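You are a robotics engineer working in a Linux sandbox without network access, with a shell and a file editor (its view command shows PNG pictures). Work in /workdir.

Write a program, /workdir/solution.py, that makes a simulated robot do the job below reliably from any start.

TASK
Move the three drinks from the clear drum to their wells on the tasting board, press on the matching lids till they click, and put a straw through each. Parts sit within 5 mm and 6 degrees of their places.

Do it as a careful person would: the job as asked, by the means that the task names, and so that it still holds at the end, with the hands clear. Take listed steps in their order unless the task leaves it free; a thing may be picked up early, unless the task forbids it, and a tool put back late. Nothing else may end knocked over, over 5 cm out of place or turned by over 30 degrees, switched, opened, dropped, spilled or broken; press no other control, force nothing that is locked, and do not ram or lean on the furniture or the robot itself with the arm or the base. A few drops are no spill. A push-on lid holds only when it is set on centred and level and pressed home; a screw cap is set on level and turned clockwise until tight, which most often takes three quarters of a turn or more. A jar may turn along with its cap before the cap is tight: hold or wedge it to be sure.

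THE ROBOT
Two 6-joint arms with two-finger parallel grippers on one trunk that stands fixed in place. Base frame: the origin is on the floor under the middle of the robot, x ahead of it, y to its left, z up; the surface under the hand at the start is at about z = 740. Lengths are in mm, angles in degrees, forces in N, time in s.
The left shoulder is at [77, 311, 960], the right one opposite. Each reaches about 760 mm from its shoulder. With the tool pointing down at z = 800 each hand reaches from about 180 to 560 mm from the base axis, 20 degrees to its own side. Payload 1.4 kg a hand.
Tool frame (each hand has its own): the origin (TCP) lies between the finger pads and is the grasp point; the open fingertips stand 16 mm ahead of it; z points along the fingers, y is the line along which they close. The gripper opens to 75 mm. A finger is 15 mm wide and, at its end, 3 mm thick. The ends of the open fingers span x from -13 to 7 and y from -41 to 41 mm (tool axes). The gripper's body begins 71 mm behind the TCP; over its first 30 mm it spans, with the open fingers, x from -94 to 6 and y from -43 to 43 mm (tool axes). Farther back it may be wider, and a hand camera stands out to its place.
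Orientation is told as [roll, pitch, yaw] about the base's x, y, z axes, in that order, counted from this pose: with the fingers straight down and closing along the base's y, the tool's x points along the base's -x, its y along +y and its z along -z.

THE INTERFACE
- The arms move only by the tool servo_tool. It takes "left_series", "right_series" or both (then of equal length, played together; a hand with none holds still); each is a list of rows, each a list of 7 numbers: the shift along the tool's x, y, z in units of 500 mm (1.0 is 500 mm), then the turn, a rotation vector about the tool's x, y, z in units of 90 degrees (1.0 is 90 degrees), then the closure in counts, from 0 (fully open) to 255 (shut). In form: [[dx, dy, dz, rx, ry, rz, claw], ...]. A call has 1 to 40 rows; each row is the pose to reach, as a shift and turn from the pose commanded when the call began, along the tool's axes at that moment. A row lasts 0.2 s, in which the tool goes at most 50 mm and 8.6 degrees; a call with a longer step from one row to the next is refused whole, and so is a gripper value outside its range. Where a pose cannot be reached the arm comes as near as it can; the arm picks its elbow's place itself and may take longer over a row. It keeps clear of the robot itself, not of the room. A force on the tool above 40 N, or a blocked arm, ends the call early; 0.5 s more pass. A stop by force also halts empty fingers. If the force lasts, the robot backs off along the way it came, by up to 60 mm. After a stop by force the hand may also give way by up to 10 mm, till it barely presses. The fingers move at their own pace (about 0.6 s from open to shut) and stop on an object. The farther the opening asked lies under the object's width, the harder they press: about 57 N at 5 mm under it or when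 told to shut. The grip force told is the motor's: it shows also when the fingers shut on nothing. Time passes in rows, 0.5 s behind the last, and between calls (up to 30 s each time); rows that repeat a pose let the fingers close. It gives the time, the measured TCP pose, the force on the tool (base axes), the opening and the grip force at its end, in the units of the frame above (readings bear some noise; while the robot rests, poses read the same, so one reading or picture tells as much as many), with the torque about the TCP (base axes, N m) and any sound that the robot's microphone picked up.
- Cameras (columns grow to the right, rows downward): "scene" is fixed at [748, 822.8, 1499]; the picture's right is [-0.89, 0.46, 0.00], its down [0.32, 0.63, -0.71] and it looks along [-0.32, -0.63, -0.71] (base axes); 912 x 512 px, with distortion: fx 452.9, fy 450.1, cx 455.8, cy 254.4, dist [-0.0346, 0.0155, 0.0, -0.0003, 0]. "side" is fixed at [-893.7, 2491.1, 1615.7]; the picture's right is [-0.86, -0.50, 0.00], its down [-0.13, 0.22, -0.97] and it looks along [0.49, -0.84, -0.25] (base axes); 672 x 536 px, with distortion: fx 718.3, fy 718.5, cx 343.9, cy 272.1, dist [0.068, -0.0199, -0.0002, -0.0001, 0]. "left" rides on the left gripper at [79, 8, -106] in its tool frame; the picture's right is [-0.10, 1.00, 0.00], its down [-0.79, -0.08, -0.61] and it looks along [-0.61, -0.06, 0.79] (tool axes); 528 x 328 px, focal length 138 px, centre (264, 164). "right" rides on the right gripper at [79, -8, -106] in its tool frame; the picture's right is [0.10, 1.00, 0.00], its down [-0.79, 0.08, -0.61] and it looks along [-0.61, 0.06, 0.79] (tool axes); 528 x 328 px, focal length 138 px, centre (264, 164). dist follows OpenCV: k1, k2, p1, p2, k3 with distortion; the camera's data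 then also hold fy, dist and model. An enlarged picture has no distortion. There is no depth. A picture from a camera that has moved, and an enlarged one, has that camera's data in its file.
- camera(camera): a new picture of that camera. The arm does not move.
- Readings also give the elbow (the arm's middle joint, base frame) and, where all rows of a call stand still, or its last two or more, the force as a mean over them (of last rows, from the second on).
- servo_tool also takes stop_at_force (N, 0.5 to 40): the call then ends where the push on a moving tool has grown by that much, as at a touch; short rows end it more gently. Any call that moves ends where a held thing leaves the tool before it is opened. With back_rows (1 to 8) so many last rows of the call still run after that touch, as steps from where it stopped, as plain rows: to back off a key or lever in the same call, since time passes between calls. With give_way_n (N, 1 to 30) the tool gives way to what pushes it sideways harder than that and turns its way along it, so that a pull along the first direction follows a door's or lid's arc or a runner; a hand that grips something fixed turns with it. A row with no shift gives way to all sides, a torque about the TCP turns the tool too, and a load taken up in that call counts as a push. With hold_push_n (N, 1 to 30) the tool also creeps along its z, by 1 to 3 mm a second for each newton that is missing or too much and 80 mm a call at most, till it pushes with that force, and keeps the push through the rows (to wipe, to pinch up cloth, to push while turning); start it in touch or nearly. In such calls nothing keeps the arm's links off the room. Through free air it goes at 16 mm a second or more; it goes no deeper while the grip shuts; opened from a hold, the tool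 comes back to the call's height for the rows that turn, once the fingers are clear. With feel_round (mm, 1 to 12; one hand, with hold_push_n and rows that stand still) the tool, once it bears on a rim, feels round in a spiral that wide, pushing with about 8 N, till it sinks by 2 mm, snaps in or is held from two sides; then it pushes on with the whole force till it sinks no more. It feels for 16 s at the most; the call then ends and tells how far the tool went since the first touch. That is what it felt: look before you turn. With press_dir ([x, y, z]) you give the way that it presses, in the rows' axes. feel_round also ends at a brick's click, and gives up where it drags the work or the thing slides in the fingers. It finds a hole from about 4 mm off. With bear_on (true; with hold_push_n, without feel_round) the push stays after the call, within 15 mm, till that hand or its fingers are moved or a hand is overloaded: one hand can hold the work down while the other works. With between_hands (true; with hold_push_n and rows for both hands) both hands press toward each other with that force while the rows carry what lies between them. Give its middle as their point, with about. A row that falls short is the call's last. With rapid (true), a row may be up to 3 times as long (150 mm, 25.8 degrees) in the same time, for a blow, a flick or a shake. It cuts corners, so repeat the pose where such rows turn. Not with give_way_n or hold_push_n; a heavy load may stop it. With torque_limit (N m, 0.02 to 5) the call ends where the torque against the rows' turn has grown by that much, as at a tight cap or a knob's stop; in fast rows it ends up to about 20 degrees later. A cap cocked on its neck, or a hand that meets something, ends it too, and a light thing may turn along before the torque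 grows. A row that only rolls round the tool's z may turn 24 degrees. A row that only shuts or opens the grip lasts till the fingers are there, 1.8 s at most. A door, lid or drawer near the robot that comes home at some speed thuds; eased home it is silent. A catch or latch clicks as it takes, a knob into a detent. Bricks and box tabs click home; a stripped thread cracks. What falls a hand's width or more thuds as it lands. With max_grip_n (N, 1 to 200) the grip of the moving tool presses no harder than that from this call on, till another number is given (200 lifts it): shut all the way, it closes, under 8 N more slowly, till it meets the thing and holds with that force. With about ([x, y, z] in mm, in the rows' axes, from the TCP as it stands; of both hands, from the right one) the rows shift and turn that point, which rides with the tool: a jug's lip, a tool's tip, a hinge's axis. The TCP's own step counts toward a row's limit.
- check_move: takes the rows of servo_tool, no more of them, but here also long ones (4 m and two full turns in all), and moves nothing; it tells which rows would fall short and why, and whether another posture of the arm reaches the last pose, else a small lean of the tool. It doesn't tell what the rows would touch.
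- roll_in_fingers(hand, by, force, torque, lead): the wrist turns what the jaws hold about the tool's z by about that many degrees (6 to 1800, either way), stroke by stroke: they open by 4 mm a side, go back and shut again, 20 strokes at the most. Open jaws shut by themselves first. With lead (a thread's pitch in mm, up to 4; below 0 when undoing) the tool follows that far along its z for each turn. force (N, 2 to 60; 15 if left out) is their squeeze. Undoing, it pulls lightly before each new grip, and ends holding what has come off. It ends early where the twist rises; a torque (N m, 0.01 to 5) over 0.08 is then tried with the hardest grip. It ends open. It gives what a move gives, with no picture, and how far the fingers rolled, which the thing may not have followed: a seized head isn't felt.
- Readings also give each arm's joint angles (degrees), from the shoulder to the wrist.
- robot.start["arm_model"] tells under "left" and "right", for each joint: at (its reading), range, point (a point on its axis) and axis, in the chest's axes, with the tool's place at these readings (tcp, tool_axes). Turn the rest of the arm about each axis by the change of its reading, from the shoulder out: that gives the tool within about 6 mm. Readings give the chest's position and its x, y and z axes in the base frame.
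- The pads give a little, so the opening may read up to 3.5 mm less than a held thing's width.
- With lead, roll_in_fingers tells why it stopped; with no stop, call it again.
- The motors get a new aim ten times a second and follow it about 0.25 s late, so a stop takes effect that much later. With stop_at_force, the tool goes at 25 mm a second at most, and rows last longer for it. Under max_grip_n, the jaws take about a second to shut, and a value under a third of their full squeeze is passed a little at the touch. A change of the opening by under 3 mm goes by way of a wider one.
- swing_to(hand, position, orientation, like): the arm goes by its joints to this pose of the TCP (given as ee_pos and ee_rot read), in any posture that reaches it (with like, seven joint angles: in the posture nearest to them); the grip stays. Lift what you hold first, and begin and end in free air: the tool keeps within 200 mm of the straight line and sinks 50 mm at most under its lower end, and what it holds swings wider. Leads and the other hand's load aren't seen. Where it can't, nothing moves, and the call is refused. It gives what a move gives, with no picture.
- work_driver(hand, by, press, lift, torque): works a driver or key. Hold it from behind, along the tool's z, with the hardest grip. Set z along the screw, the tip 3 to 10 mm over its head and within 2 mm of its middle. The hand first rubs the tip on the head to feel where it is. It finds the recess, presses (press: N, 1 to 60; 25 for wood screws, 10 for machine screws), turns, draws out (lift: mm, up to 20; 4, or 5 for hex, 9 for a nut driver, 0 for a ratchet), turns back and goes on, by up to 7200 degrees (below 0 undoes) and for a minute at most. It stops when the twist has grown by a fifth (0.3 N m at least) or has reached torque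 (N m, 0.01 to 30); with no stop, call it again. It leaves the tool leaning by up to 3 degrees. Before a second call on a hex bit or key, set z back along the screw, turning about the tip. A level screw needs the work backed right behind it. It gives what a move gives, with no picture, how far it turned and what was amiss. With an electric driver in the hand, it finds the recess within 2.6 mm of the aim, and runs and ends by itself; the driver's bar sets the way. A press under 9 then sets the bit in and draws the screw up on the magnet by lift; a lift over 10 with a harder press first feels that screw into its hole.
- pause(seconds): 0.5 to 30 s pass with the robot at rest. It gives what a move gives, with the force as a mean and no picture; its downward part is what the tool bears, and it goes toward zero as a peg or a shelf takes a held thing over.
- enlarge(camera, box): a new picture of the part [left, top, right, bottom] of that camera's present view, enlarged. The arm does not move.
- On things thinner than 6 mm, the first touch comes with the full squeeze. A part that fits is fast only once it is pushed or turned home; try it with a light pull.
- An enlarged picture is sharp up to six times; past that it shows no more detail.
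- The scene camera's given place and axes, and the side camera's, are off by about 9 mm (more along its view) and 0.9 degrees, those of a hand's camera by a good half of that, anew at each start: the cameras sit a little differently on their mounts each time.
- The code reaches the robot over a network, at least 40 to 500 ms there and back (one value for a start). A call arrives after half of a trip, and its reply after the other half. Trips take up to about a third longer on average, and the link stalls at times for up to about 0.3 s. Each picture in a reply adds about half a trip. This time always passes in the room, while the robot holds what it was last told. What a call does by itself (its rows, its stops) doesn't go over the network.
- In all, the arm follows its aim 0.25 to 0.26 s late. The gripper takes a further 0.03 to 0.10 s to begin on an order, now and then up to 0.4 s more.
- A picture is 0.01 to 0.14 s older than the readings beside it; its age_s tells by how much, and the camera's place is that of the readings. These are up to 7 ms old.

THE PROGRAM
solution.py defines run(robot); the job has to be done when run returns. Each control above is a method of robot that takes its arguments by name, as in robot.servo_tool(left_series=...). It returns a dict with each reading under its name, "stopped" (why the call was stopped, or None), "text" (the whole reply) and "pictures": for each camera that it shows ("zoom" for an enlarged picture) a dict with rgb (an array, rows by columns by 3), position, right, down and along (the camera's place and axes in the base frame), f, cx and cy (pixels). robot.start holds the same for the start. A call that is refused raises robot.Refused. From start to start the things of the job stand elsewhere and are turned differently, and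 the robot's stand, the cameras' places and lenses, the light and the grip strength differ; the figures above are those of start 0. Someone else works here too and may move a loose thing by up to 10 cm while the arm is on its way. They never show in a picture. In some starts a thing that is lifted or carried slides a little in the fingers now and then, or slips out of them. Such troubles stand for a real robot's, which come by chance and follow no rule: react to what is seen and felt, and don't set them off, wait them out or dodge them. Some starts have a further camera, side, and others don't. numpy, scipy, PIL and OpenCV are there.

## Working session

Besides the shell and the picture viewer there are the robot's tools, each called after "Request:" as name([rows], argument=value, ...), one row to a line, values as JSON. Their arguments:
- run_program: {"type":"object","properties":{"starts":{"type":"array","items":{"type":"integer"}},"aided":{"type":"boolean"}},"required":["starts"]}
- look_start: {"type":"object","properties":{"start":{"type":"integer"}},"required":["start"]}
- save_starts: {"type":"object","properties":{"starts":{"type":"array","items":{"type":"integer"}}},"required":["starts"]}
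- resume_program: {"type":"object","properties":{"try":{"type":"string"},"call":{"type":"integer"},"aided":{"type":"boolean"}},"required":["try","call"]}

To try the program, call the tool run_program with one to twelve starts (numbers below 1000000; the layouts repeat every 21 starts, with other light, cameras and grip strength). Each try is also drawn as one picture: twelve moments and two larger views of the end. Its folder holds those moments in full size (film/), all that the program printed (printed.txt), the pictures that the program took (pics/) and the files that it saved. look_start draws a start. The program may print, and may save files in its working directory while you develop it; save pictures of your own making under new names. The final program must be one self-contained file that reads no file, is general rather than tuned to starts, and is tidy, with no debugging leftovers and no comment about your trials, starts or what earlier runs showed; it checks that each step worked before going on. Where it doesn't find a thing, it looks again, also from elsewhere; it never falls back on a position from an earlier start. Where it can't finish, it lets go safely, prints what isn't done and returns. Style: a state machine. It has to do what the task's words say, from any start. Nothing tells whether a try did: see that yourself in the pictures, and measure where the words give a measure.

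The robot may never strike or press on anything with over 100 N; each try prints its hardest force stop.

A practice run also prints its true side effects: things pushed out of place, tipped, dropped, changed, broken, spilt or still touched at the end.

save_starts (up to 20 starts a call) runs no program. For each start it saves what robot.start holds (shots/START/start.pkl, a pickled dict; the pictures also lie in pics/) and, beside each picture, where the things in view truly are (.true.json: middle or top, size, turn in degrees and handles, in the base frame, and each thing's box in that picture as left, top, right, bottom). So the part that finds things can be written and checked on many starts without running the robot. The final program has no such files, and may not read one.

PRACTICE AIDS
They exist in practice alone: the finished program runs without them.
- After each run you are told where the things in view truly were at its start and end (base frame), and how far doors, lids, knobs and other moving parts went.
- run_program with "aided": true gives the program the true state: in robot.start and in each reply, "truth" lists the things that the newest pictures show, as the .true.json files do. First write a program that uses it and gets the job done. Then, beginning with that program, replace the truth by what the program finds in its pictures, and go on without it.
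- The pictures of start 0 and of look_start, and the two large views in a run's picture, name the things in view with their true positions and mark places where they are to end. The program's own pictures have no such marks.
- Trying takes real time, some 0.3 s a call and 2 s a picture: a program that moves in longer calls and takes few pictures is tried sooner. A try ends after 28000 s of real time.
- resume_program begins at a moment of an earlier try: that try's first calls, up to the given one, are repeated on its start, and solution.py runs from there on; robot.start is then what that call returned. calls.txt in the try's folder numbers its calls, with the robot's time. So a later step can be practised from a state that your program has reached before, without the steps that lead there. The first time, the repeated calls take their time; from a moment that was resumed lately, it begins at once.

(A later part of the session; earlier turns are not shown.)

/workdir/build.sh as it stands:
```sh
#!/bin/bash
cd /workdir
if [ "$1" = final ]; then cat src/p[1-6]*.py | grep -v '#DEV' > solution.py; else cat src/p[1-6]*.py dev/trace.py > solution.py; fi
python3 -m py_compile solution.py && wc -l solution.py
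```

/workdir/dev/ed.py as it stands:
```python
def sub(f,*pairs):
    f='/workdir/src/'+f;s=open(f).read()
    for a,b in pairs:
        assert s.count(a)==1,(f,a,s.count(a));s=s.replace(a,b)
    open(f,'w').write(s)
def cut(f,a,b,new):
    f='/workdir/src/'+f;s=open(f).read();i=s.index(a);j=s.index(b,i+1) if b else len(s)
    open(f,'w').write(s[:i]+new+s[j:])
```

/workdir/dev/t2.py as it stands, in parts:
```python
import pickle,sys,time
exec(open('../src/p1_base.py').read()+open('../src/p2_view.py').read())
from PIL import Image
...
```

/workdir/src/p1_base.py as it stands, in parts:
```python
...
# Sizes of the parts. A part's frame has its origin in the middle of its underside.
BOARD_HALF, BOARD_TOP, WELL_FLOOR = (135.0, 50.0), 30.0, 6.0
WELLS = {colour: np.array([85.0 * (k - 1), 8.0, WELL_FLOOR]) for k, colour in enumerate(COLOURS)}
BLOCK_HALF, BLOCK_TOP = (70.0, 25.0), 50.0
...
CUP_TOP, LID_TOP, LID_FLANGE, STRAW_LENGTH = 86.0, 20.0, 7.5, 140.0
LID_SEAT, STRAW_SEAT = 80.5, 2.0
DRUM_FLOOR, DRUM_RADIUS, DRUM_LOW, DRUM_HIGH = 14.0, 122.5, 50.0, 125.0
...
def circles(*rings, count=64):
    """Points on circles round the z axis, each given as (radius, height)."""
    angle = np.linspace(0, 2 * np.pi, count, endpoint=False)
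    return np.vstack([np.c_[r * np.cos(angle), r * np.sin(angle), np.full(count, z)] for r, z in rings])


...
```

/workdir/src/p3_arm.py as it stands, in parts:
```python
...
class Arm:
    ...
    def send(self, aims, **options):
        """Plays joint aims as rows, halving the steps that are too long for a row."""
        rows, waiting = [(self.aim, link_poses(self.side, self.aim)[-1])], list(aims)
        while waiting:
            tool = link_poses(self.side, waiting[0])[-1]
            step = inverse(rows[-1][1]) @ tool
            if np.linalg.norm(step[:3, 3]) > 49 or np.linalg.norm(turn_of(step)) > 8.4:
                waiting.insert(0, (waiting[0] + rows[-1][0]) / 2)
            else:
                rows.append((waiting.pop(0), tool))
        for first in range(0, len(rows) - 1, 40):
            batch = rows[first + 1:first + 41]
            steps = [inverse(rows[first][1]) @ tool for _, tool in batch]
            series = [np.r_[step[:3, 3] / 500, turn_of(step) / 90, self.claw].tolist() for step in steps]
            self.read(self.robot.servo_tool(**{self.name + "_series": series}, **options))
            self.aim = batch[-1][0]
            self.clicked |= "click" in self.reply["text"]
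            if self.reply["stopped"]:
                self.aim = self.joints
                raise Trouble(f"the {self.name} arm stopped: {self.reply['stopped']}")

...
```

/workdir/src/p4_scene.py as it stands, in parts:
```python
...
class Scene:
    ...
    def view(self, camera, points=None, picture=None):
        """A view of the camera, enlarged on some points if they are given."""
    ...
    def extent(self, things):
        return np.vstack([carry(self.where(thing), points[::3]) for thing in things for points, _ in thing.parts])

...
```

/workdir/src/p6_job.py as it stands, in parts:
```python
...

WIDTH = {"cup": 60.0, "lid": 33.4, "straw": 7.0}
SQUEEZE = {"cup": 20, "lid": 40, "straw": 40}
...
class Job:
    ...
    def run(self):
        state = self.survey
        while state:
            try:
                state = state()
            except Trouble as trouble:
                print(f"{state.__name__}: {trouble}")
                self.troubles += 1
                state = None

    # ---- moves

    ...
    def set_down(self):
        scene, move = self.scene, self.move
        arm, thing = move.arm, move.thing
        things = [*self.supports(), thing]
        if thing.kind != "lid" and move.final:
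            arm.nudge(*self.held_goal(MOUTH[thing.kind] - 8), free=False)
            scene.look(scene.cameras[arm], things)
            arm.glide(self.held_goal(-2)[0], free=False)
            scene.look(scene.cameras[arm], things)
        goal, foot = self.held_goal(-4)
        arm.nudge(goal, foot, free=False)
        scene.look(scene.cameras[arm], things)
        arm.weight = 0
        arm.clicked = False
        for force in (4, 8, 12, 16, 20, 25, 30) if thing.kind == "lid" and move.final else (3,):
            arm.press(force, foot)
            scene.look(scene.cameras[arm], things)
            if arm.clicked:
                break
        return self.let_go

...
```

```bash
cd /workdir && f=runs/013_start12/trace.txt; a=$(grep -n 'REACH.* lid' $f | head -1 | cut -d: -f1); tail -n +$a $f | sed '/^CHOOSE/q' | cut -c1-200; a=$(grep -n 'REACH.* straw' $f | head -1 | cut -d: -f1); tail -n +$a $f | sed '/^CHOOSE/q' | sed -n '/grip 0/,$p'| cut -c1-200; grep -E 'TEXT|^CHECK [a-z]+ *[a-z]* \[|grip 0' $f | cut -c1-150
```

```text
REACH call 156 t 232.7 red lid->red left tilt 24.0 yaws -44 -15 cost 1.3 final True
  157 grip 50.0 grip-part [ 11.1 117.3 109.3] F [-0.1, 0.0, 0.1] w 49.6
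  158 travel left [336.4  26.3 792.2] grip-part [-2.6  0.  27.6] w 49.6
  160 look left:  (6 ok)
  160 look scene:  (7 ok)
GRASP call 160 t 239.7 
  161 look left: red lid True 1.00 0.98 1 n95 err[-6.6  0.8 -0.5] tilt 0.1/0 
  162 glide  grip-part [ 0.1  0.4 15.5] F [-1.8, 1.2, -2.0] w 49.6
  163 look left: red lid True 1.00 0.97 1 n100 err[-6.6  0.8 -0.5] tilt 0.1/0 
  164 look left: red lid True 1.00 0.97 1 n100 err[-6.7  0.9 -0.5] tilt 0.1/0 
  165 nudge  grip-part [ 0.9 -1.5  4.3] F [1.0, -0.2, 0.0] w 49.6
  166 look left: red lid True 1.00 0.98 3 n91 err[-6.8  0.8 -0.5] tilt 0.1/0 
  167 nudge  grip-part [-0.2  0.3  0.4] F [0.8, -1.4, 0.3] w 49.6
  168 look left: red lid True 1.00 0.99 0 n88 err[-6.8  0.8 -0.5] tilt 0.1/0 
  169 grip 0 grip-part [0.1 0.3 1. ] F [-0.4, 0.8, 0.6] w 31.6
  170 glide  part-target [-174.  -149.4  -56.7] lean 0.5 F [-0.6, 0.6, 0.0] w 31.6
BRING call 170 t 254.0 
  171 look left: red lid True 1.00 1.00 0 n89 err[-7.1  1.1 -0.5] tilt 0.8/1 
  172 travel left [513.1 175.9 877.9] part-target [-0.3  1.2 24.7] lean 0.2 w 31.6
  174 look left:  (5 ok)
  174 look scene:  (7 ok)
LINE_UP call 174 t 260.0 
  175 look scene: cola cup True 0.68 0.76 1 n62 err[-6.3  0.6 -0.8] tilt 0.1/0 | red lid True 0.90 0.93 0 n70 err[-6.   0.4 -0.8] tilt 0.7/0 
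  176 look left: cola cup True 0.55 0.67 2 n54 err[-6.1  0.8 -0.8] tilt 0.1/0 | red lid True 0.98 0.95 2 n85 err[-6.   0.5 -0.7] tilt 0.6/0 
  177 nudge  part-target [ 0.3 -0.6 10.4] lean 1.3 F [-1.0, -0.4, -1.1] w 31.6
  178 look left: cola cup True 0.66 0.77 1 n44 err[-6.1  0.7 -0.8] tilt 0.1/0 | red lid True 0.99 0.92 1 n85 err[-5.9  0.6 -1. ] tilt 1.1/1 
SET_DOWN call 178 t 264.3 
  179 nudge  part-target [2.1 0.8 1.4] lean 1.2 F [0.0, 0.5, 1.3] w 31.6
  180 look left: cola cup True 0.76 0.72 9 n40 err[-6.9  0.9 -0.7] tilt 0.1/1 | red lid True 0.78 0.80 0 n85 err[-6.3  2.  -1. ] tilt 1.2/1 
  181 press 4 part-target [1.4 0.5 1.5] lean 1.2 F [-2.0, 0.1, -0.4] w 31.6
  182 look left: cola cup True 0.74 0.78 4 n40 err[-6.8  1.  -0.7] tilt 0.1/1 | red lid True 0.78 0.81 0 n85 err[-6.5  2.2 -0.7] tilt 1.2/1 
  183 press 8 part-target [0.2 0.3 1.4] lean 1.4 F [-2.7, 0.7, -0.3] w 31.6
  184 look left: cola cup True 0.73 0.82 6 n39 err[-6.   1.1 -0.7] tilt 0.1/1 | red lid True 0.79 0.82 0 n85 err[-7.1  1.2 -0.6] tilt 1.3/2 
  185 press 12 part-target [0.2 0.  1.8] lean 1.4 F [-2.1, -0.1, 0.4] w 31.6
  186 look left: cola cup True 0.73 0.82 0 n39 err[-6.1  1.  -0.7] tilt 0.1/1 | red lid True 0.79 0.80 0 n85 err[-6.6  1.2 -0.4] tilt 1.3/2 
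   TEXT 187 heard: snap
  187 press 16 part-target [-0.1  1.5  0.2] lean 1.5 F [-4.0, -0.3, -1.8] w 31.3
  188 look left: cola cup True 0.72 0.82 10 n38 err[-6.1  1.4 -0.7] tilt 0.1/1 | red lid True 0.80 0.76 1 n85 err[-6.   2.  -0.7] tilt 1.4/0 
  189 press 20 part-target [-0.2  1.   0.9] lean 1.4 F [3.9, -2.0, 0.3] w 31.3
  190 look left: cola cup True 0.78 0.79 3 n39 err[-6.   1.6 -0.7] tilt 0.1/0 | red lid True 0.80 0.76 1 n85 err[-6.2  2.2 -0.4] tilt 1.3/0 
  191 press 25 part-target [-1.1 -1.1  0.6] lean 1.3 F [-1.3, 0.8, -0.9] w 31.3
  192 look left: cola cup True 0.78 0.74 22 n39 err[-6.2  1.1 -0.7] tilt 0.1/0 | red lid True 0.80 0.76 0 n85 err[-6.6  1.2 -0.6] tilt 1.2/0 
  193 press 30 part-target [-0.8 -0.5  0.5] lean 1.2 F [-2.8, 1.2, 0.6] w 31.3
  194 look left: cola cup True 0.76 0.76 9 n38 err[-6.3  0.7 -0.7] tilt 0.1/0 | red lid True 0.80 0.76 0 n85 err[-6.7  1.  -0.6] tilt 1.0/0 
LET_GO call 194 t 292.0 
  195 grip 50.0 part-target [-0.2  0.5  1. ] lean 1.0 F [0.1, 0.4, -0.8] w 50.3
  196 glide  grip-part [-2.   2.3 31.6] F [0.5, -0.6, 0.3] w 50.3
CHECK call 196 t 296.5 
  197 look left: cola cup True 0.64 0.78 3 n36 err[-6.2  0.9 -0.7] tilt 0.1/0 | red lid True 0.81 0.74 0 n81 err[-6.5  1.2 -0.7] tilt 1.1/0 
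  198 look scene: cola cup True 0.79 0.85 0 n46 err[-6.4  0.8 -0.7] tilt 0.1/0 | red lid True 0.69 0.67 2 n78 err[-6.3  1.1 -0.9] tilt 0.7/0 
CHECK red lid [0.2 0.2 0.3] 0.7
CHOOSE call 198 t 296.5 
  299 grip 0 grip-part [-0.3  0.8  0.1] F [-0.9, 0.4, -0.4] w 5.4
  300 glide  part-target [ -38.5 -264.4   58.8] lean 1.4 F [3.8, -3.3, 2.0] w 5.4
BRING call 300 t 451.9 
  301 look left: straw True 0.99 1.00 2 n67 err[-5.9 -3.9 -1.9] tilt 1.4/0 
  302 travel left [513.7 176.2 997.7] part-target [  2.7   0.4 117. ] lean 0.1 w 5.4
  304 look left:  (2 ok)
  304 look scene: orange cup False 0.27 0.54 0 n46 (7 ok)
   peak orange cup [519.3 247.9 740. ] 0 0.0
LINE_UP call 304 t 458.0 
  305 look scene: red lid True 0.75 0.72 0 n90 err[-6.3  0.8 -0.9] tilt 0.3/0 | straw True 0.87 1.00 10 n67 err[-6.2  0.1 -1.5] tilt 1.9/2 
  306 look left: red lid True 0.92 0.90 1 n70 err[-6.2  0.9 -0.8] tilt 0.3/0 | straw True 0.96 0.90 2 n69 err[-5.7  1.1  0.3] tilt 1.7/2 
  307 nudge  part-target [  2.8  -1.5 103.5] lean 0.8 F [2.4, -0.5, 0.8] w 5.4
  308 look left: red lid True 0.76 0.77 2 n81 err[-6.2  0.9 -0.9] tilt 0.3/0 | straw True 1.00 0.91 0 n69 err[-6.5  0.6  0.2] tilt 0.8/1 
  309 nudge  part-target [ -0.5   0.3 105. ] lean 0.5 F [2.0, -0.5, 1.5] w 5.4
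  310 look left: red lid True 0.76 0.76 1 n85 err[-6.2  0.9 -0.9] tilt 0.3/0 | straw True 1.00 0.90 0 n69 err[-6.   0.6 -0.4] tilt 0.5/0 
SET_DOWN call 310 t 464.7 
  311 nudge  part-target [-0.   0.3 90. ] lean 1.2 F [-2.0, 1.1, -0.8] w 5.4
  312 look left: red lid True 0.77 0.75 1 n85 err[-6.2  1.  -0.9] tilt 0.3/0 | straw True 1.00 0.88 0 n56 err[-5.6  1.  -0.5] tilt 1.2/1 
  313 glide  part-target [ 0.7 -2.1  1. ] lean 0.6 F [-2.0, -0.3, -0.5] w 5.4
  314 look left: red lid True 0.81 0.74 1 n98 err[-6.3  0.9 -0.9] tilt 0.3/0 | straw None err[-4.7  0.5 -1.6] tilt 0.5/0 
  315 nudge  part-target [ 0.8 -2.1  0.7] lean 0.4 F [-1.1, -0.4, 1.0] w 5.4
  316 look left: red lid True 0.80 0.76 3 n97 err[-6.4  0.8 -0.9] tilt 0.3/0 | straw None err[-4.7  0.4 -1.6] tilt 0.4/0 
  317 press 3 part-target [ 0.8 -2.1  1.1] lean 0.5 F [1.1, 1.3, 0.8] w 5.4
  318 look left: red lid True 0.81 0.76 2 n98 err[-6.4  0.7 -0.9] tilt 0.4/0 | straw None err[-4.8  0.3 -1.5] tilt 0.4/0 
LET_GO call 318 t 477.4 
  319 grip 28.0 part-target [ 0.8 -1.8  1. ] lean 0.4 F [0.5, 0.3, 0.3] w 28.6
  320 glide  grip-part [ 4.2 -2.2 48.3] F [3.5, -0.6, 0.8] w 28.6
CHECK call 320 t 482.2 
  321 look left: red lid True 0.78 0.71 1 n79 err[-6.6  0.8 -0.9] tilt 0.4/0 | straw True 0.94 0.94 2 n31 err[-2.5 -0.5 -2.6] tilt 0.5/0 
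  322 look scene: red lid True 0.72 0.69 0 n85 err[-6.3  0.7 -0.9] tilt 0.4/0 | straw True 1.00 0.97 3 n31 err[-5.6  0.5 -1.1] tilt 0.3/0 
CHECK straw [-0.4 -1.5  1.3] 0.3
CHOOSE call 322 t 482.2 
  31 grip 0 grip-part [-0.6  0.8 -0.8] F [-1.2, -1.3, 1.4] w 55.8
CHECK cola cup [1.1 0.  1.7] 0.3
  70 grip 0 grip-part [-0.1  0.3 -0.7] F [1.4, -0.1, 1.1] w 54.7
CHECK orange cup [ 0.7 -0.9  1.9] 0.3
  123 grip 0 grip-part [1.  0.7 1. ] F [-0.3, -0.8, 0.5] w 55.1
CHECK lime cup [ 0.7 -1.1  2. ] 0.5
  169 grip 0 grip-part [0.1 0.3 1. ] F [-0.4, 0.8, 0.6] w 31.6
   TEXT 187 heard: snap
CHECK red lid [0.2 0.2 0.3] 0.7
  214 grip 0 grip-part [-0.1 -0.   0.7] F [0.8, -0.5, 0.4] w 32.6
   TEXT 234 heard: snap
CHECK orange lid [-0.   0.2  0.5] 0.5
  255 grip 0 grip-part [ 0.5 -0.3  1. ] F [4.6, -2.1, 0.0] w 32.0
   TEXT 275 heard: snap
CHECK green lid [0.2 0.1 0.2] 0.6
  299 grip 0 grip-part [-0.3  0.8  0.1] F [-0.9, 0.4, -0.4] w 5.4
CHECK straw [-0.4 -1.5  1.3] 0.3
  346 grip 0 grip-part [ 0.6 -0.5  0.9] F [-0.9, 1.0, 0.5] w 4.8
CHECK straw [ 0.4 -1.5  1.2] 0.5
  385 grip 0 grip-part [-0.7 -0.9  0.9] F [-0.6, 0.2, 0.5] w 5.4
CHECK straw [1.3 0.8 1.5] 0.5
```

View /workdir/runs/013_start12/film.png

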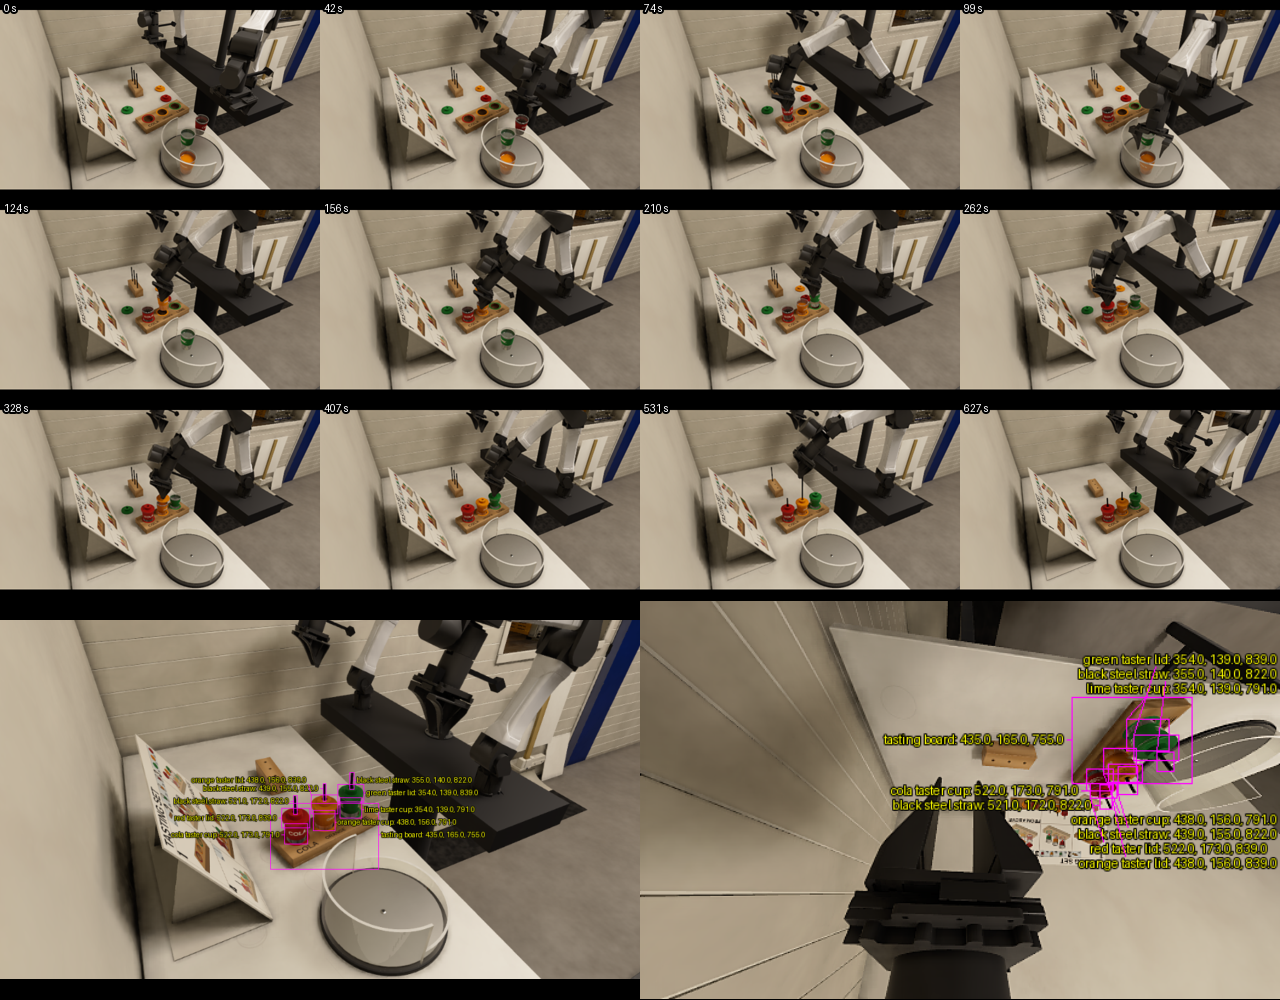

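```bash
cd /workdir/dev && python3 - <<'E'
from ed import *
sub('p1_base.py',('30.0, 6.0\n','30.0, 8.0\n'),('80.5, 2.0','81.0, 4.0'))
sub('p3_arm.py',('"click" in self.reply["text"]','any(sound in self.reply["text"] for sound in ("click", "snap"))'))
sub('p6_job.py',('(4, 8, 12, 16, 20, 25, 30)','(6, 18, 24, 30)'),('"cup": 60.0, "lid": 33.4','"cup": 57.0, "lid": 33.4'),
('''                self.troubles += 1
''','''                self.troubles += 1
                self.scene.view(self.scene.overhead, self.scene.extent([self.move.thing]) + circles((100, -50), count=4)[:, None])
                self.scene.view(self.scene.cameras[self.move.arm])
'''))
E
cd .. && ./build.sh && cat > sum.sh <<'E'
#!/bin/bash
for d in /workdir/runs/$1_*; do echo "== $(basename $d): $(grep -c . $d/trace.txt) lines; $(grep '^REACH' $d/trace.txt | sed -E 's/.* ([a-z]+)->([a-z])[a-z]* (.)[a-z]* tilt ([0-9]+).*cost ([0-9.]+) final (.).*/\1-\2 \3\4 \5\6/' | sed 's/T$//; s/F$/*/; s/cup-/c/; s/lid-/l/; s/straw-/s/' | tr '\n' '|')"
grep -E 'TEXT|PRINT' $d/trace.txt | grep -v 'heard: snap$' | cut -c1-260; done
E
chmod +x sum.sh
```

```text
1291 solution.py
```

Request:
run_program(starts=[0,1,2,4,5,6,7,8,9,10], aided=true)

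```text
start 0: the program ran to its end; ended at 59 s after 31 calls; force stops 0; side effects: taster cola is still touched; picture: runs/014_start0/film.png
truly, at the start (base frame, mm): tasting board middle [508.0, 176.0, 755.0], turned -178.0 degrees; cola taster cup middle [309.0, 227.0, 783.0], turned 50.0 degrees; black steel straw middle [480.0, -85.0, 816.0], turned -90.0 degrees; orange taster cup middle [521.0, 579.0, 783.0], turned -58.0 degrees; black steel straw middle [480.0, -130.0, 816.0], turned -90.0 degrees; lime taster cup middle [435.0, 405.0, 797.0], turned 63.0 degrees; black steel straw middle [480.0, -175.0, 816.0], turned -90.0 degrees; red taster lid middle [470.0, -240.0, 750.0], turned -49.0 degrees; orange taster lid middle [414.0, -45.0, 750.0], turned 154.0 degrees; green taster lid middle [363.0, -150.0, 750.0], turned -88.0 degrees
truly, at the end (base frame, mm): tasting board middle [508.0, 176.0, 755.0], turned -178.0 degrees; cola taster cup middle [309.0, 227.0, 827.0], turned 50.0 degrees; black steel straw middle [480.0, -85.0, 816.0], turned -90.0 degrees; orange taster cup middle [521.0, 579.0, 783.0], turned -58.0 degrees; black steel straw middle [480.0, -130.0, 816.0], turned -90.0 degrees; lime taster cup middle [435.0, 405.0, 797.0], turned 63.0 degrees; black steel straw middle [480.0, -175.0, 816.0], turned -90.0 degrees; red taster lid middle [470.0, -240.0, 750.0], turned -49.0 degrees; orange taster lid middle [414.0, -45.0, 750.0], turned 154.0 degrees; green taster lid middle [363.0, -150.0, 750.0], turned -88.0 degrees
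bring: no clear way for the left hand

start 1: the program ran to its end; ended at 627 s after 413 calls; force stops 0; side effects: none; picture: runs/014_start1/film.png
truly, at the start (base frame, mm): tasting board middle [462.0, 239.0, 755.0], turned -164.0 degrees; cola taster cup middle [514.0, 494.0, 797.0], turned -126.0 degrees; black steel straw middle [480.0, -35.0, 816.0], turned -90.0 degrees; orange taster cup middle [318.0, 388.0, 783.0], turned -30.0 degrees; black steel straw middle [480.0, -80.0, 816.0], turned -90.0 degrees; lime taster cup middle [395.0, 537.0, 797.0], turned 21.0 degrees; black steel straw middle [480.0, -125.0, 816.0], turned -90.0 degrees; red taster lid middle [673.0, -58.0, 750.0], turned -156.0 degrees; orange taster lid middle [399.0, 10.0, 750.0], turned 93.0 degrees; green taster lid middle [376.0, -106.0, 750.0], turned -82.0 degrees
truly, at the end (base frame, mm): tasting board middle [462.0, 240.0, 755.0], turned -164.0 degrees; cola taster cup middle [546.0, 255.0, 791.0], turned -142.0 degrees; black steel straw middle [545.0, 256.0, 822.0], turned -55.0 degrees; orange taster cup middle [464.0, 232.0, 791.0], turned -60.0 degrees; black steel straw middle [463.0, 233.0, 822.0], turned -56.0 degrees; lime taster cup middle [383.0, 208.0, 791.0], turned -31.0 degrees; black steel straw middle [384.0, 208.0, 822.0], turned -60.0 degrees; red taster lid middle [546.0, 255.0, 839.0], turned -170.0 degrees; orange taster lid middle [464.0, 232.0, 839.0], turned 122.0 degrees; green taster lid middle [383.0, 208.0, 839.0], turned -46.0 degrees

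start 2: the program ran to its end; ended at 277 s after 178 calls; force stops 0; side effects: none; picture: runs/014_start2/film.png
truly, at the start (base frame, mm): tasting board middle [542.0, 135.0, 755.0], turned 104.0 degrees; cola taster cup middle [475.0, 428.0, 797.0], turned 50.0 degrees; black steel straw middle [530.0, -85.0, 816.0], turned -90.0 degrees; orange taster cup middle [394.0, 291.0, 783.0], turned -65.0 degrees; black steel straw middle [530.0, -130.0, 816.0], turned -90.0 degrees; lime taster cup middle [345.0, 414.0, 783.0], turned 47.0 degrees; black steel straw middle [530.0, -175.0, 816.0], turned -90.0 degrees; red taster lid middle [419.0, -86.0, 750.0], turned -109.0 degrees; orange taster lid middle [388.0, 57.0, 750.0], turned 138.0 degrees; green taster lid middle [530.0, -258.0, 750.0], turned 140.0 degrees
truly, at the end (base frame, mm): tasting board middle [542.0, 135.0, 755.0], turned 104.0 degrees; cola taster cup middle [555.0, 50.0, 791.0], turned 7.0 degrees; black steel straw middle [530.0, -85.0, 816.0], turned -90.0 degrees; orange taster cup middle [534.0, 134.0, 791.0], turned -96.0 degrees; black steel straw middle [530.0, -130.0, 816.0], turned -90.0 degrees; lime taster cup middle [514.0, 217.0, 791.0], turned 14.0 degrees; black steel straw middle [530.0, -175.0, 816.0], turned -90.0 degrees; red taster lid middle [419.0, -86.0, 750.0], turned -109.0 degrees; orange taster lid middle [388.0, 57.0, 750.0], turned 138.0 degrees; green taster lid middle [542.0, -308.0, 750.0], turned 142.0 degrees
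grasp: the fingers missed the green lid

start 4: the program ran to its end; ended at 334 s after 220 calls; force stops 0; side effects: spilled 6 ml or g; taster orange lid is still touched; something was spilt; picture: runs/014_start4/film.png
truly, at the start (base frame, mm): tasting board middle [456.0, 164.0, 755.0], turned -109.0 degrees; cola taster cup middle [428.0, 497.0, 797.0], turned 122.0 degrees; black steel straw middle [530.0, -85.0, 816.0], turned -90.0 degrees; orange taster cup middle [538.0, 431.0, 797.0], turned 57.0 degrees; black steel straw middle [530.0, -130.0, 816.0], turned -90.0 degrees; lime taster cup middle [623.0, 238.0, 783.0], turned -94.0 degrees; black steel straw middle [530.0, -175.0, 816.0], turned -90.0 degrees; red taster lid middle [474.0, -214.0, 750.0], turned -92.0 degrees; orange taster lid middle [381.0, -231.0, 750.0], turned 38.0 degrees; green taster lid middle [435.0, -116.0, 750.0], turned -88.0 degrees
truly, at the end (base frame, mm): tasting board middle [456.0, 169.0, 755.0], turned -109.0 degrees; cola taster cup middle [493.0, 248.0, 791.0], turned 103.0 degrees; black steel straw middle [530.0, -85.0, 816.0], turned -90.0 degrees; orange taster cup middle [472.0, 154.0, 796.0], turned -19.0 degrees; black steel straw middle [530.0, -130.0, 816.0], turned -90.0 degrees; lime taster cup middle [438.0, 88.0, 791.0], turned -146.0 degrees; black steel straw middle [530.0, -175.0, 816.0], turned -90.0 degrees; red taster lid middle [493.0, 248.0, 839.0], turned -60.0 degrees; orange taster lid middle [467.0, 162.0, 852.0], turned 75.0 degrees; green taster lid middle [435.0, -116.0, 750.0], turned -88.0 degrees; tasting leaflet middle [813.0, 213.0, 873.0], turned -89.0 degrees
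set_down: the right arm stopped: stopped in row 12 (right hand): the arm was blocked; the commanded pose is now the measured one

start 5: the program ran to its end; ended at 274 s after 179 calls; force stops 0; side effects: taster cola lid is still touched; picture: runs/014_start5/film.png
truly, at the start (base frame, mm): tasting board middle [445.0, 139.0, 755.0], turned 162.0 degrees; cola taster cup middle [297.0, 461.0, 783.0], turned -82.0 degrees; black steel straw middle [480.0, -85.0, 816.0], turned -90.0 degrees; orange taster cup middle [387.0, 485.0, 797.0], turned 94.0 degrees; black steel straw middle [480.0, -130.0, 816.0], turned -90.0 degrees; lime taster cup middle [485.0, 406.0, 797.0], turned -30.0 degrees; black steel straw middle [480.0, -175.0, 816.0], turned -90.0 degrees; red taster lid middle [465.0, -364.0, 750.0], turned -22.0 degrees; orange taster lid middle [355.0, -19.0, 750.0], turned -112.0 degrees; green taster lid middle [327.0, -222.0, 750.0], turned 124.0 degrees
truly, at the end (base frame, mm): tasting board middle [445.0, 139.0, 755.0], turned 162.0 degrees; cola taster cup middle [523.0, 105.0, 791.0], turned -125.0 degrees; black steel straw middle [480.0, -85.0, 816.0], turned -90.0 degrees; orange taster cup middle [443.0, 131.0, 791.0], turned 40.0 degrees; black steel straw middle [480.0, -130.0, 816.0], turned -90.0 degrees; lime taster cup middle [363.0, 158.0, 791.0], turned -43.0 degrees; black steel straw middle [480.0, -175.0, 816.0], turned -90.0 degrees; red taster lid middle [526.0, 108.0, 842.0], turned 25.0 degrees; orange taster lid middle [355.0, -19.0, 750.0], turned -112.0 degrees; green taster lid middle [327.0, -222.0, 750.0], turned 124.0 degrees; tasting leaflet middle [759.0, 167.0, 873.0], turned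 -93.0 degrees
set_down: the right arm stopped: stopped in row 9 (right hand): the arm was blocked; the commanded pose is now the measured one

start 6: the program ran to its end; ended at 535 s after 424 calls; force stops 0; side effects: none; picture: runs/014_start6/film.png
truly, at the start (base frame, mm): tasting board middle [500.0, 50.0, 755.0], turned -156.0 degrees; cola taster cup middle [537.0, 374.0, 797.0], turned 143.0 degrees; black steel straw middle [530.0, -135.0, 816.0], turned -90.0 degrees; orange taster cup middle [407.0, 373.0, 797.0], turned 28.0 degrees; black steel straw middle [530.0, -180.0, 816.0], turned -90.0 degrees; lime taster cup middle [349.0, 275.0, 783.0], turned -90.0 degrees; black steel straw middle [530.0, -225.0, 816.0], turned -90.0 degrees; red taster lid middle [595.0, -248.0, 750.0], turned 3.0 degrees; orange taster lid middle [410.0, -141.0, 750.0], turned 155.0 degrees; green taster lid middle [429.0, -250.0, 750.0], turned -179.0 degrees
truly, at the end (base frame, mm): tasting board middle [496.0, 48.0, 755.0], turned -156.0 degrees; cola taster cup middle [577.0, 76.0, 791.0], turned 110.0 degrees; black steel straw middle [576.0, 76.0, 822.0], turned -70.0 degrees; orange taster cup middle [500.0, 42.0, 791.0], turned -2.0 degrees; black steel straw middle [152.0, -126.0, 49.0], turned 164.0 degrees; lime taster cup middle [411.0, -6.0, 796.0], turned -105.0 degrees; black steel straw middle [500.0, 41.0, 822.0], turned -62.0 degrees; red taster lid middle [577.0, 76.0, 839.0], turned -37.0 degrees; orange taster lid middle [500.0, 42.0, 839.0], turned 179.0 degrees; green taster lid middle [390.0, -26.0, 835.0], turned -156.0 degrees

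start 7: the program ran to its end; ended at 550 s after 406 calls; force stops 0; side effects: none; picture: runs/014_start7/film.png
truly, at the start (base frame, mm): tasting board middle [419.0, 39.0, 755.0], turned -84.0 degrees; cola taster cup middle [386.0, 410.0, 797.0], turned 88.0 degrees; black steel straw middle [430.0, -135.0, 816.0], turned -90.0 degrees; orange taster cup middle [416.0, 542.0, 783.0], turned -112.0 degrees; black steel straw middle [430.0, -180.0, 816.0], turned -90.0 degrees; lime taster cup middle [317.0, 231.0, 783.0], turned 75.0 degrees; black steel straw middle [430.0, -225.0, 816.0], turned -90.0 degrees; red taster lid middle [326.0, -310.0, 750.0], turned 3.0 degrees; orange taster lid middle [272.0, 41.0, 750.0], turned -8.0 degrees; green taster lid middle [528.0, -170.0, 750.0], turned 153.0 degrees; tasting leaflet middle [632.0, 120.0, 873.0], turned -95.0 degrees
truly, at the end (base frame, mm): tasting board middle [419.0, 39.0, 755.0], turned -84.0 degrees; cola taster cup middle [420.0, 126.0, 791.0], turned 40.0 degrees; black steel straw middle [419.0, 126.0, 822.0], turned -66.0 degrees; orange taster cup middle [440.0, 50.0, 793.0], turned 131.0 degrees; black steel straw middle [510.0, 135.0, 783.0], turned -66.0 degrees; lime taster cup middle [436.0, -45.0, 791.0], turned 47.0 degrees; black steel straw middle [436.0, -45.0, 822.0], turned -68.0 degrees; red taster lid middle [420.0, 126.0, 839.0], turned 55.0 degrees; orange taster lid middle [473.0, 84.0, 802.0], turned -32.0 degrees; green taster lid middle [436.0, -45.0, 839.0], turned 129.0 degrees

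start 8: the program ran to its end; ended at 458 s after 274 calls; force stops 0; side effects: spilled 60 ml or g; taster cola lid is still touched; something was spilt; picture: runs/014_start8/film.png
truly, at the start (base frame, mm): tasting board middle [460.0, 142.0, 755.0], turned -16.0 degrees; cola taster cup middle [335.0, 347.0, 783.0], turned 123.0 degrees; black steel straw middle [480.0, -35.0, 816.0], turned -90.0 degrees; orange taster cup middle [473.0, 545.0, 797.0], turned -86.0 degrees; black steel straw middle [480.0, -80.0, 816.0], turned -90.0 degrees; lime taster cup middle [573.0, 319.0, 783.0], turned 4.0 degrees; black steel straw middle [480.0, -125.0, 816.0], turned -90.0 degrees; red taster lid middle [473.0, -325.0, 750.0], turned -112.0 degrees; orange taster lid middle [367.0, -6.0, 750.0], turned -45.0 degrees; green taster lid middle [366.0, -118.0, 750.0], turned -120.0 degrees
truly, at the end (base frame, mm): tasting board middle [387.0, 164.0, 755.0], turned -13.0 degrees; cola taster cup middle [304.0, 191.0, 791.0], turned 92.0 degrees; black steel straw middle [480.0, -35.0, 816.0], turned -90.0 degrees; orange taster cup middle [390.0, 172.0, 790.0], turned -160.0 degrees; black steel straw middle [480.0, -80.0, 816.0], turned -90.0 degrees; lime taster cup middle [487.0, 144.0, 794.0], turned 3.0 degrees; black steel straw middle [480.0, -125.0, 816.0], turned -90.0 degrees; red taster lid middle [383.0, 179.0, 841.0], turned -38.0 degrees; orange taster lid middle [435.0, 157.0, 796.0], turned -21.0 degrees; green taster lid middle [581.0, 110.0, 750.0], turned -88.0 degrees; tasting leaflet middle [780.0, 274.0, 873.0], turned -90.0 degrees
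set_down: the right arm stopped: stopped in row 8 (right hand): the arm was blocked; the commanded pose is now the measured one

start 9: the program ran to its end; ended at 689 s after 405 calls; force stops 0; side effects: none; picture: runs/014_start9/film.png
truly, at the start (base frame, mm): tasting board middle [442.0, 128.0, 755.0], turned 152.0 degrees; cola taster cup middle [413.0, 301.0, 797.0], turned -9.0 degrees; black steel straw middle [480.0, -135.0, 816.0], turned -90.0 degrees; orange taster cup middle [571.0, 298.0, 783.0], turned 77.0 degrees; black steel straw middle [480.0, -180.0, 816.0], turned -90.0 degrees; lime taster cup middle [312.0, 314.0, 783.0], turned -24.0 degrees; black steel straw middle [480.0, -225.0, 816.0], turned -90.0 degrees; red taster lid middle [408.0, -342.0, 750.0], turned -122.0 degrees; orange taster lid middle [568.0, -228.0, 750.0], turned 48.0 degrees; green taster lid middle [537.0, -45.0, 750.0], turned -50.0 degrees
truly, at the end (base frame, mm): tasting board middle [442.0, 128.0, 755.0], turned 152.0 degrees; cola taster cup middle [515.0, 81.0, 791.0], turned -8.0 degrees; black steel straw middle [515.0, 81.0, 822.0], turned -71.0 degrees; orange taster cup middle [437.0, 121.0, 791.0], turned 89.0 degrees; black steel straw middle [363.0, 160.0, 822.0], turned -25.0 degrees; lime taster cup middle [363.0, 159.0, 791.0], turned -65.0 degrees; black steel straw middle [438.0, 121.0, 822.0], turned -51.0 degrees; red taster lid middle [515.0, 81.0, 839.0], turned -88.0 degrees; orange taster lid middle [437.0, 121.0, 839.0], turned 73.0 degrees; green taster lid middle [363.0, 159.0, 839.0], turned -40.0 degrees

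start 10: the program ran to its end; ended at 36 s after 17 calls; force stops 0; side effects: none; picture: runs/014_start10/film.png
truly, at the start (base frame, mm): tasting board middle [370.0, 31.0, 755.0], turned 179.0 degrees; cola taster cup middle [211.0, 248.0, 783.0], turned -43.0 degrees; black steel straw middle [380.0, -135.0, 816.0], turned -90.0 degrees; orange taster cup middle [477.0, 292.0, 783.0], turned -39.0 degrees; black steel straw middle [380.0, -180.0, 816.0], turned -90.0 degrees; lime taster cup middle [337.0, 449.0, 797.0], turned -40.0 degrees; black steel straw middle [380.0, -225.0, 816.0], turned -90.0 degrees; red taster lid middle [297.0, -368.0, 750.0], turned -34.0 degrees; orange taster lid middle [279.0, -130.0, 750.0], turned 27.0 degrees; green taster lid middle [451.0, -178.0, 750.0], turned -93.0 degrees; tasting leaflet middle [664.0, 139.0, 873.0], turned -88.0 degrees
truly, at the end (base frame, mm): tasting board middle [370.0, 31.0, 755.0], turned 179.0 degrees; cola taster cup middle [211.0, 248.0, 783.0], turned -43.0 degrees; black steel straw middle [380.0, -135.0, 816.0], turned -90.0 degrees; orange taster cup middle [477.0, 292.0, 783.0], turned -39.0 degrees; black steel straw middle [380.0, -180.0, 816.0], turned -90.0 degrees; lime taster cup middle [337.0, 449.0, 797.0], turned -40.0 degrees; black steel straw middle [380.0, -225.0, 816.0], turned -90.0 degrees; red taster lid middle [297.0, -368.0, 750.0], turned -34.0 degrees; orange taster lid middle [279.0, -130.0, 750.0], turned 27.0 degrees; green taster lid middle [451.0, -178.0, 750.0], turned -93.0 degrees
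reach: no clear way for the right hand
```

```bash
cd /workdir && ./sum.sh 014
```

```text
== 014_start0: 44 lines; cr l24 0.0|
PRINT bring: no clear way for the left hand
== 014_start1: 519 lines; cr l36 0.9|co l24 0.0|cg l24 0.0|lr r48 7.9*|lr l24 1.2|lo l24 1.2|lg l24 1.3|sr l30 0.4|so l36 0.6|sg l42 0.9|
== 014_start10: 28 lines; cr r66 3.1|
PRINT reach: no clear way for the right hand
== 014_start2: 221 lines; cg l24 0.0|cr l24 0.0|co l24 0.1|lg r30 6.7*|lg r30 6.8*|
PRINT grasp: the fingers missed the green lid
== 014_start4: 290 lines; cr l24 0.2|co l24 0.5|cg l24 0.4|lr l42 5.6|lo r36 1.9|
   TEXT 218 stops so far: 1 / stopped in row 12 (right hand): the arm was blocked; the commanded pose is now the measured one
PRINT set_down: the right arm stopped: stopped in row 12 (right hand): the arm was blocked; the commanded pose is now the measured one
== 014_start5: 221 lines; cr l24 0.4|co l24 0.0|cg l24 0.5|lr r42 2.1|
   TEXT 177 stops so far: 1 / stopped in row 9 (right hand): the arm was blocked; the commanded pose is now the measured one
PRINT set_down: the right arm stopped: stopped in row 9 (right hand): the arm was blocked; the commanded pose is now the measured one
== 014_start6: 523 lines; cr l30 0.3|co l24 0.1|cg l24 0.2|lr r48 7.4|lo l24 1.3|lg r24 1.2|sr l48 1.2|so r36 0.6|sg r24 0.0|
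   TEXT 420 heard: thud
== 014_start7: 508 lines; cg l24 0.1|cr l24 0.0|co l18 1.4|lg r24 1.7|lr r30 1.7|lo l24 1.2|sr l36 0.6|sg r24 0.0|so r30 0.3|
== 014_start8: 429 lines; cg l24 0.0|co l24 0.6|cr l24 0.0|cr l24 0.0|lg l30 1.6|lo l24 1.2|lo l24 1.2|lr r36 2.1|lr r36 2.1|
   TEXT 272 stops so far: 1 / stopped in row 8 (right hand): the arm was blocked; the commanded pose is now the measured one
PRINT set_down: the right arm stopped: stopped in row 8 (right hand): the arm was blocked; the commanded pose is now the measured one
== 014_start9: 508 lines; cr l24 0.2|co l18 2.9|cg l24 0.1|lr r36 1.9|lr r36 1.8|lo r30 1.6|lg l30 1.5|sr l42 0.9|so r42 0.9|sg r42 1.2|
```

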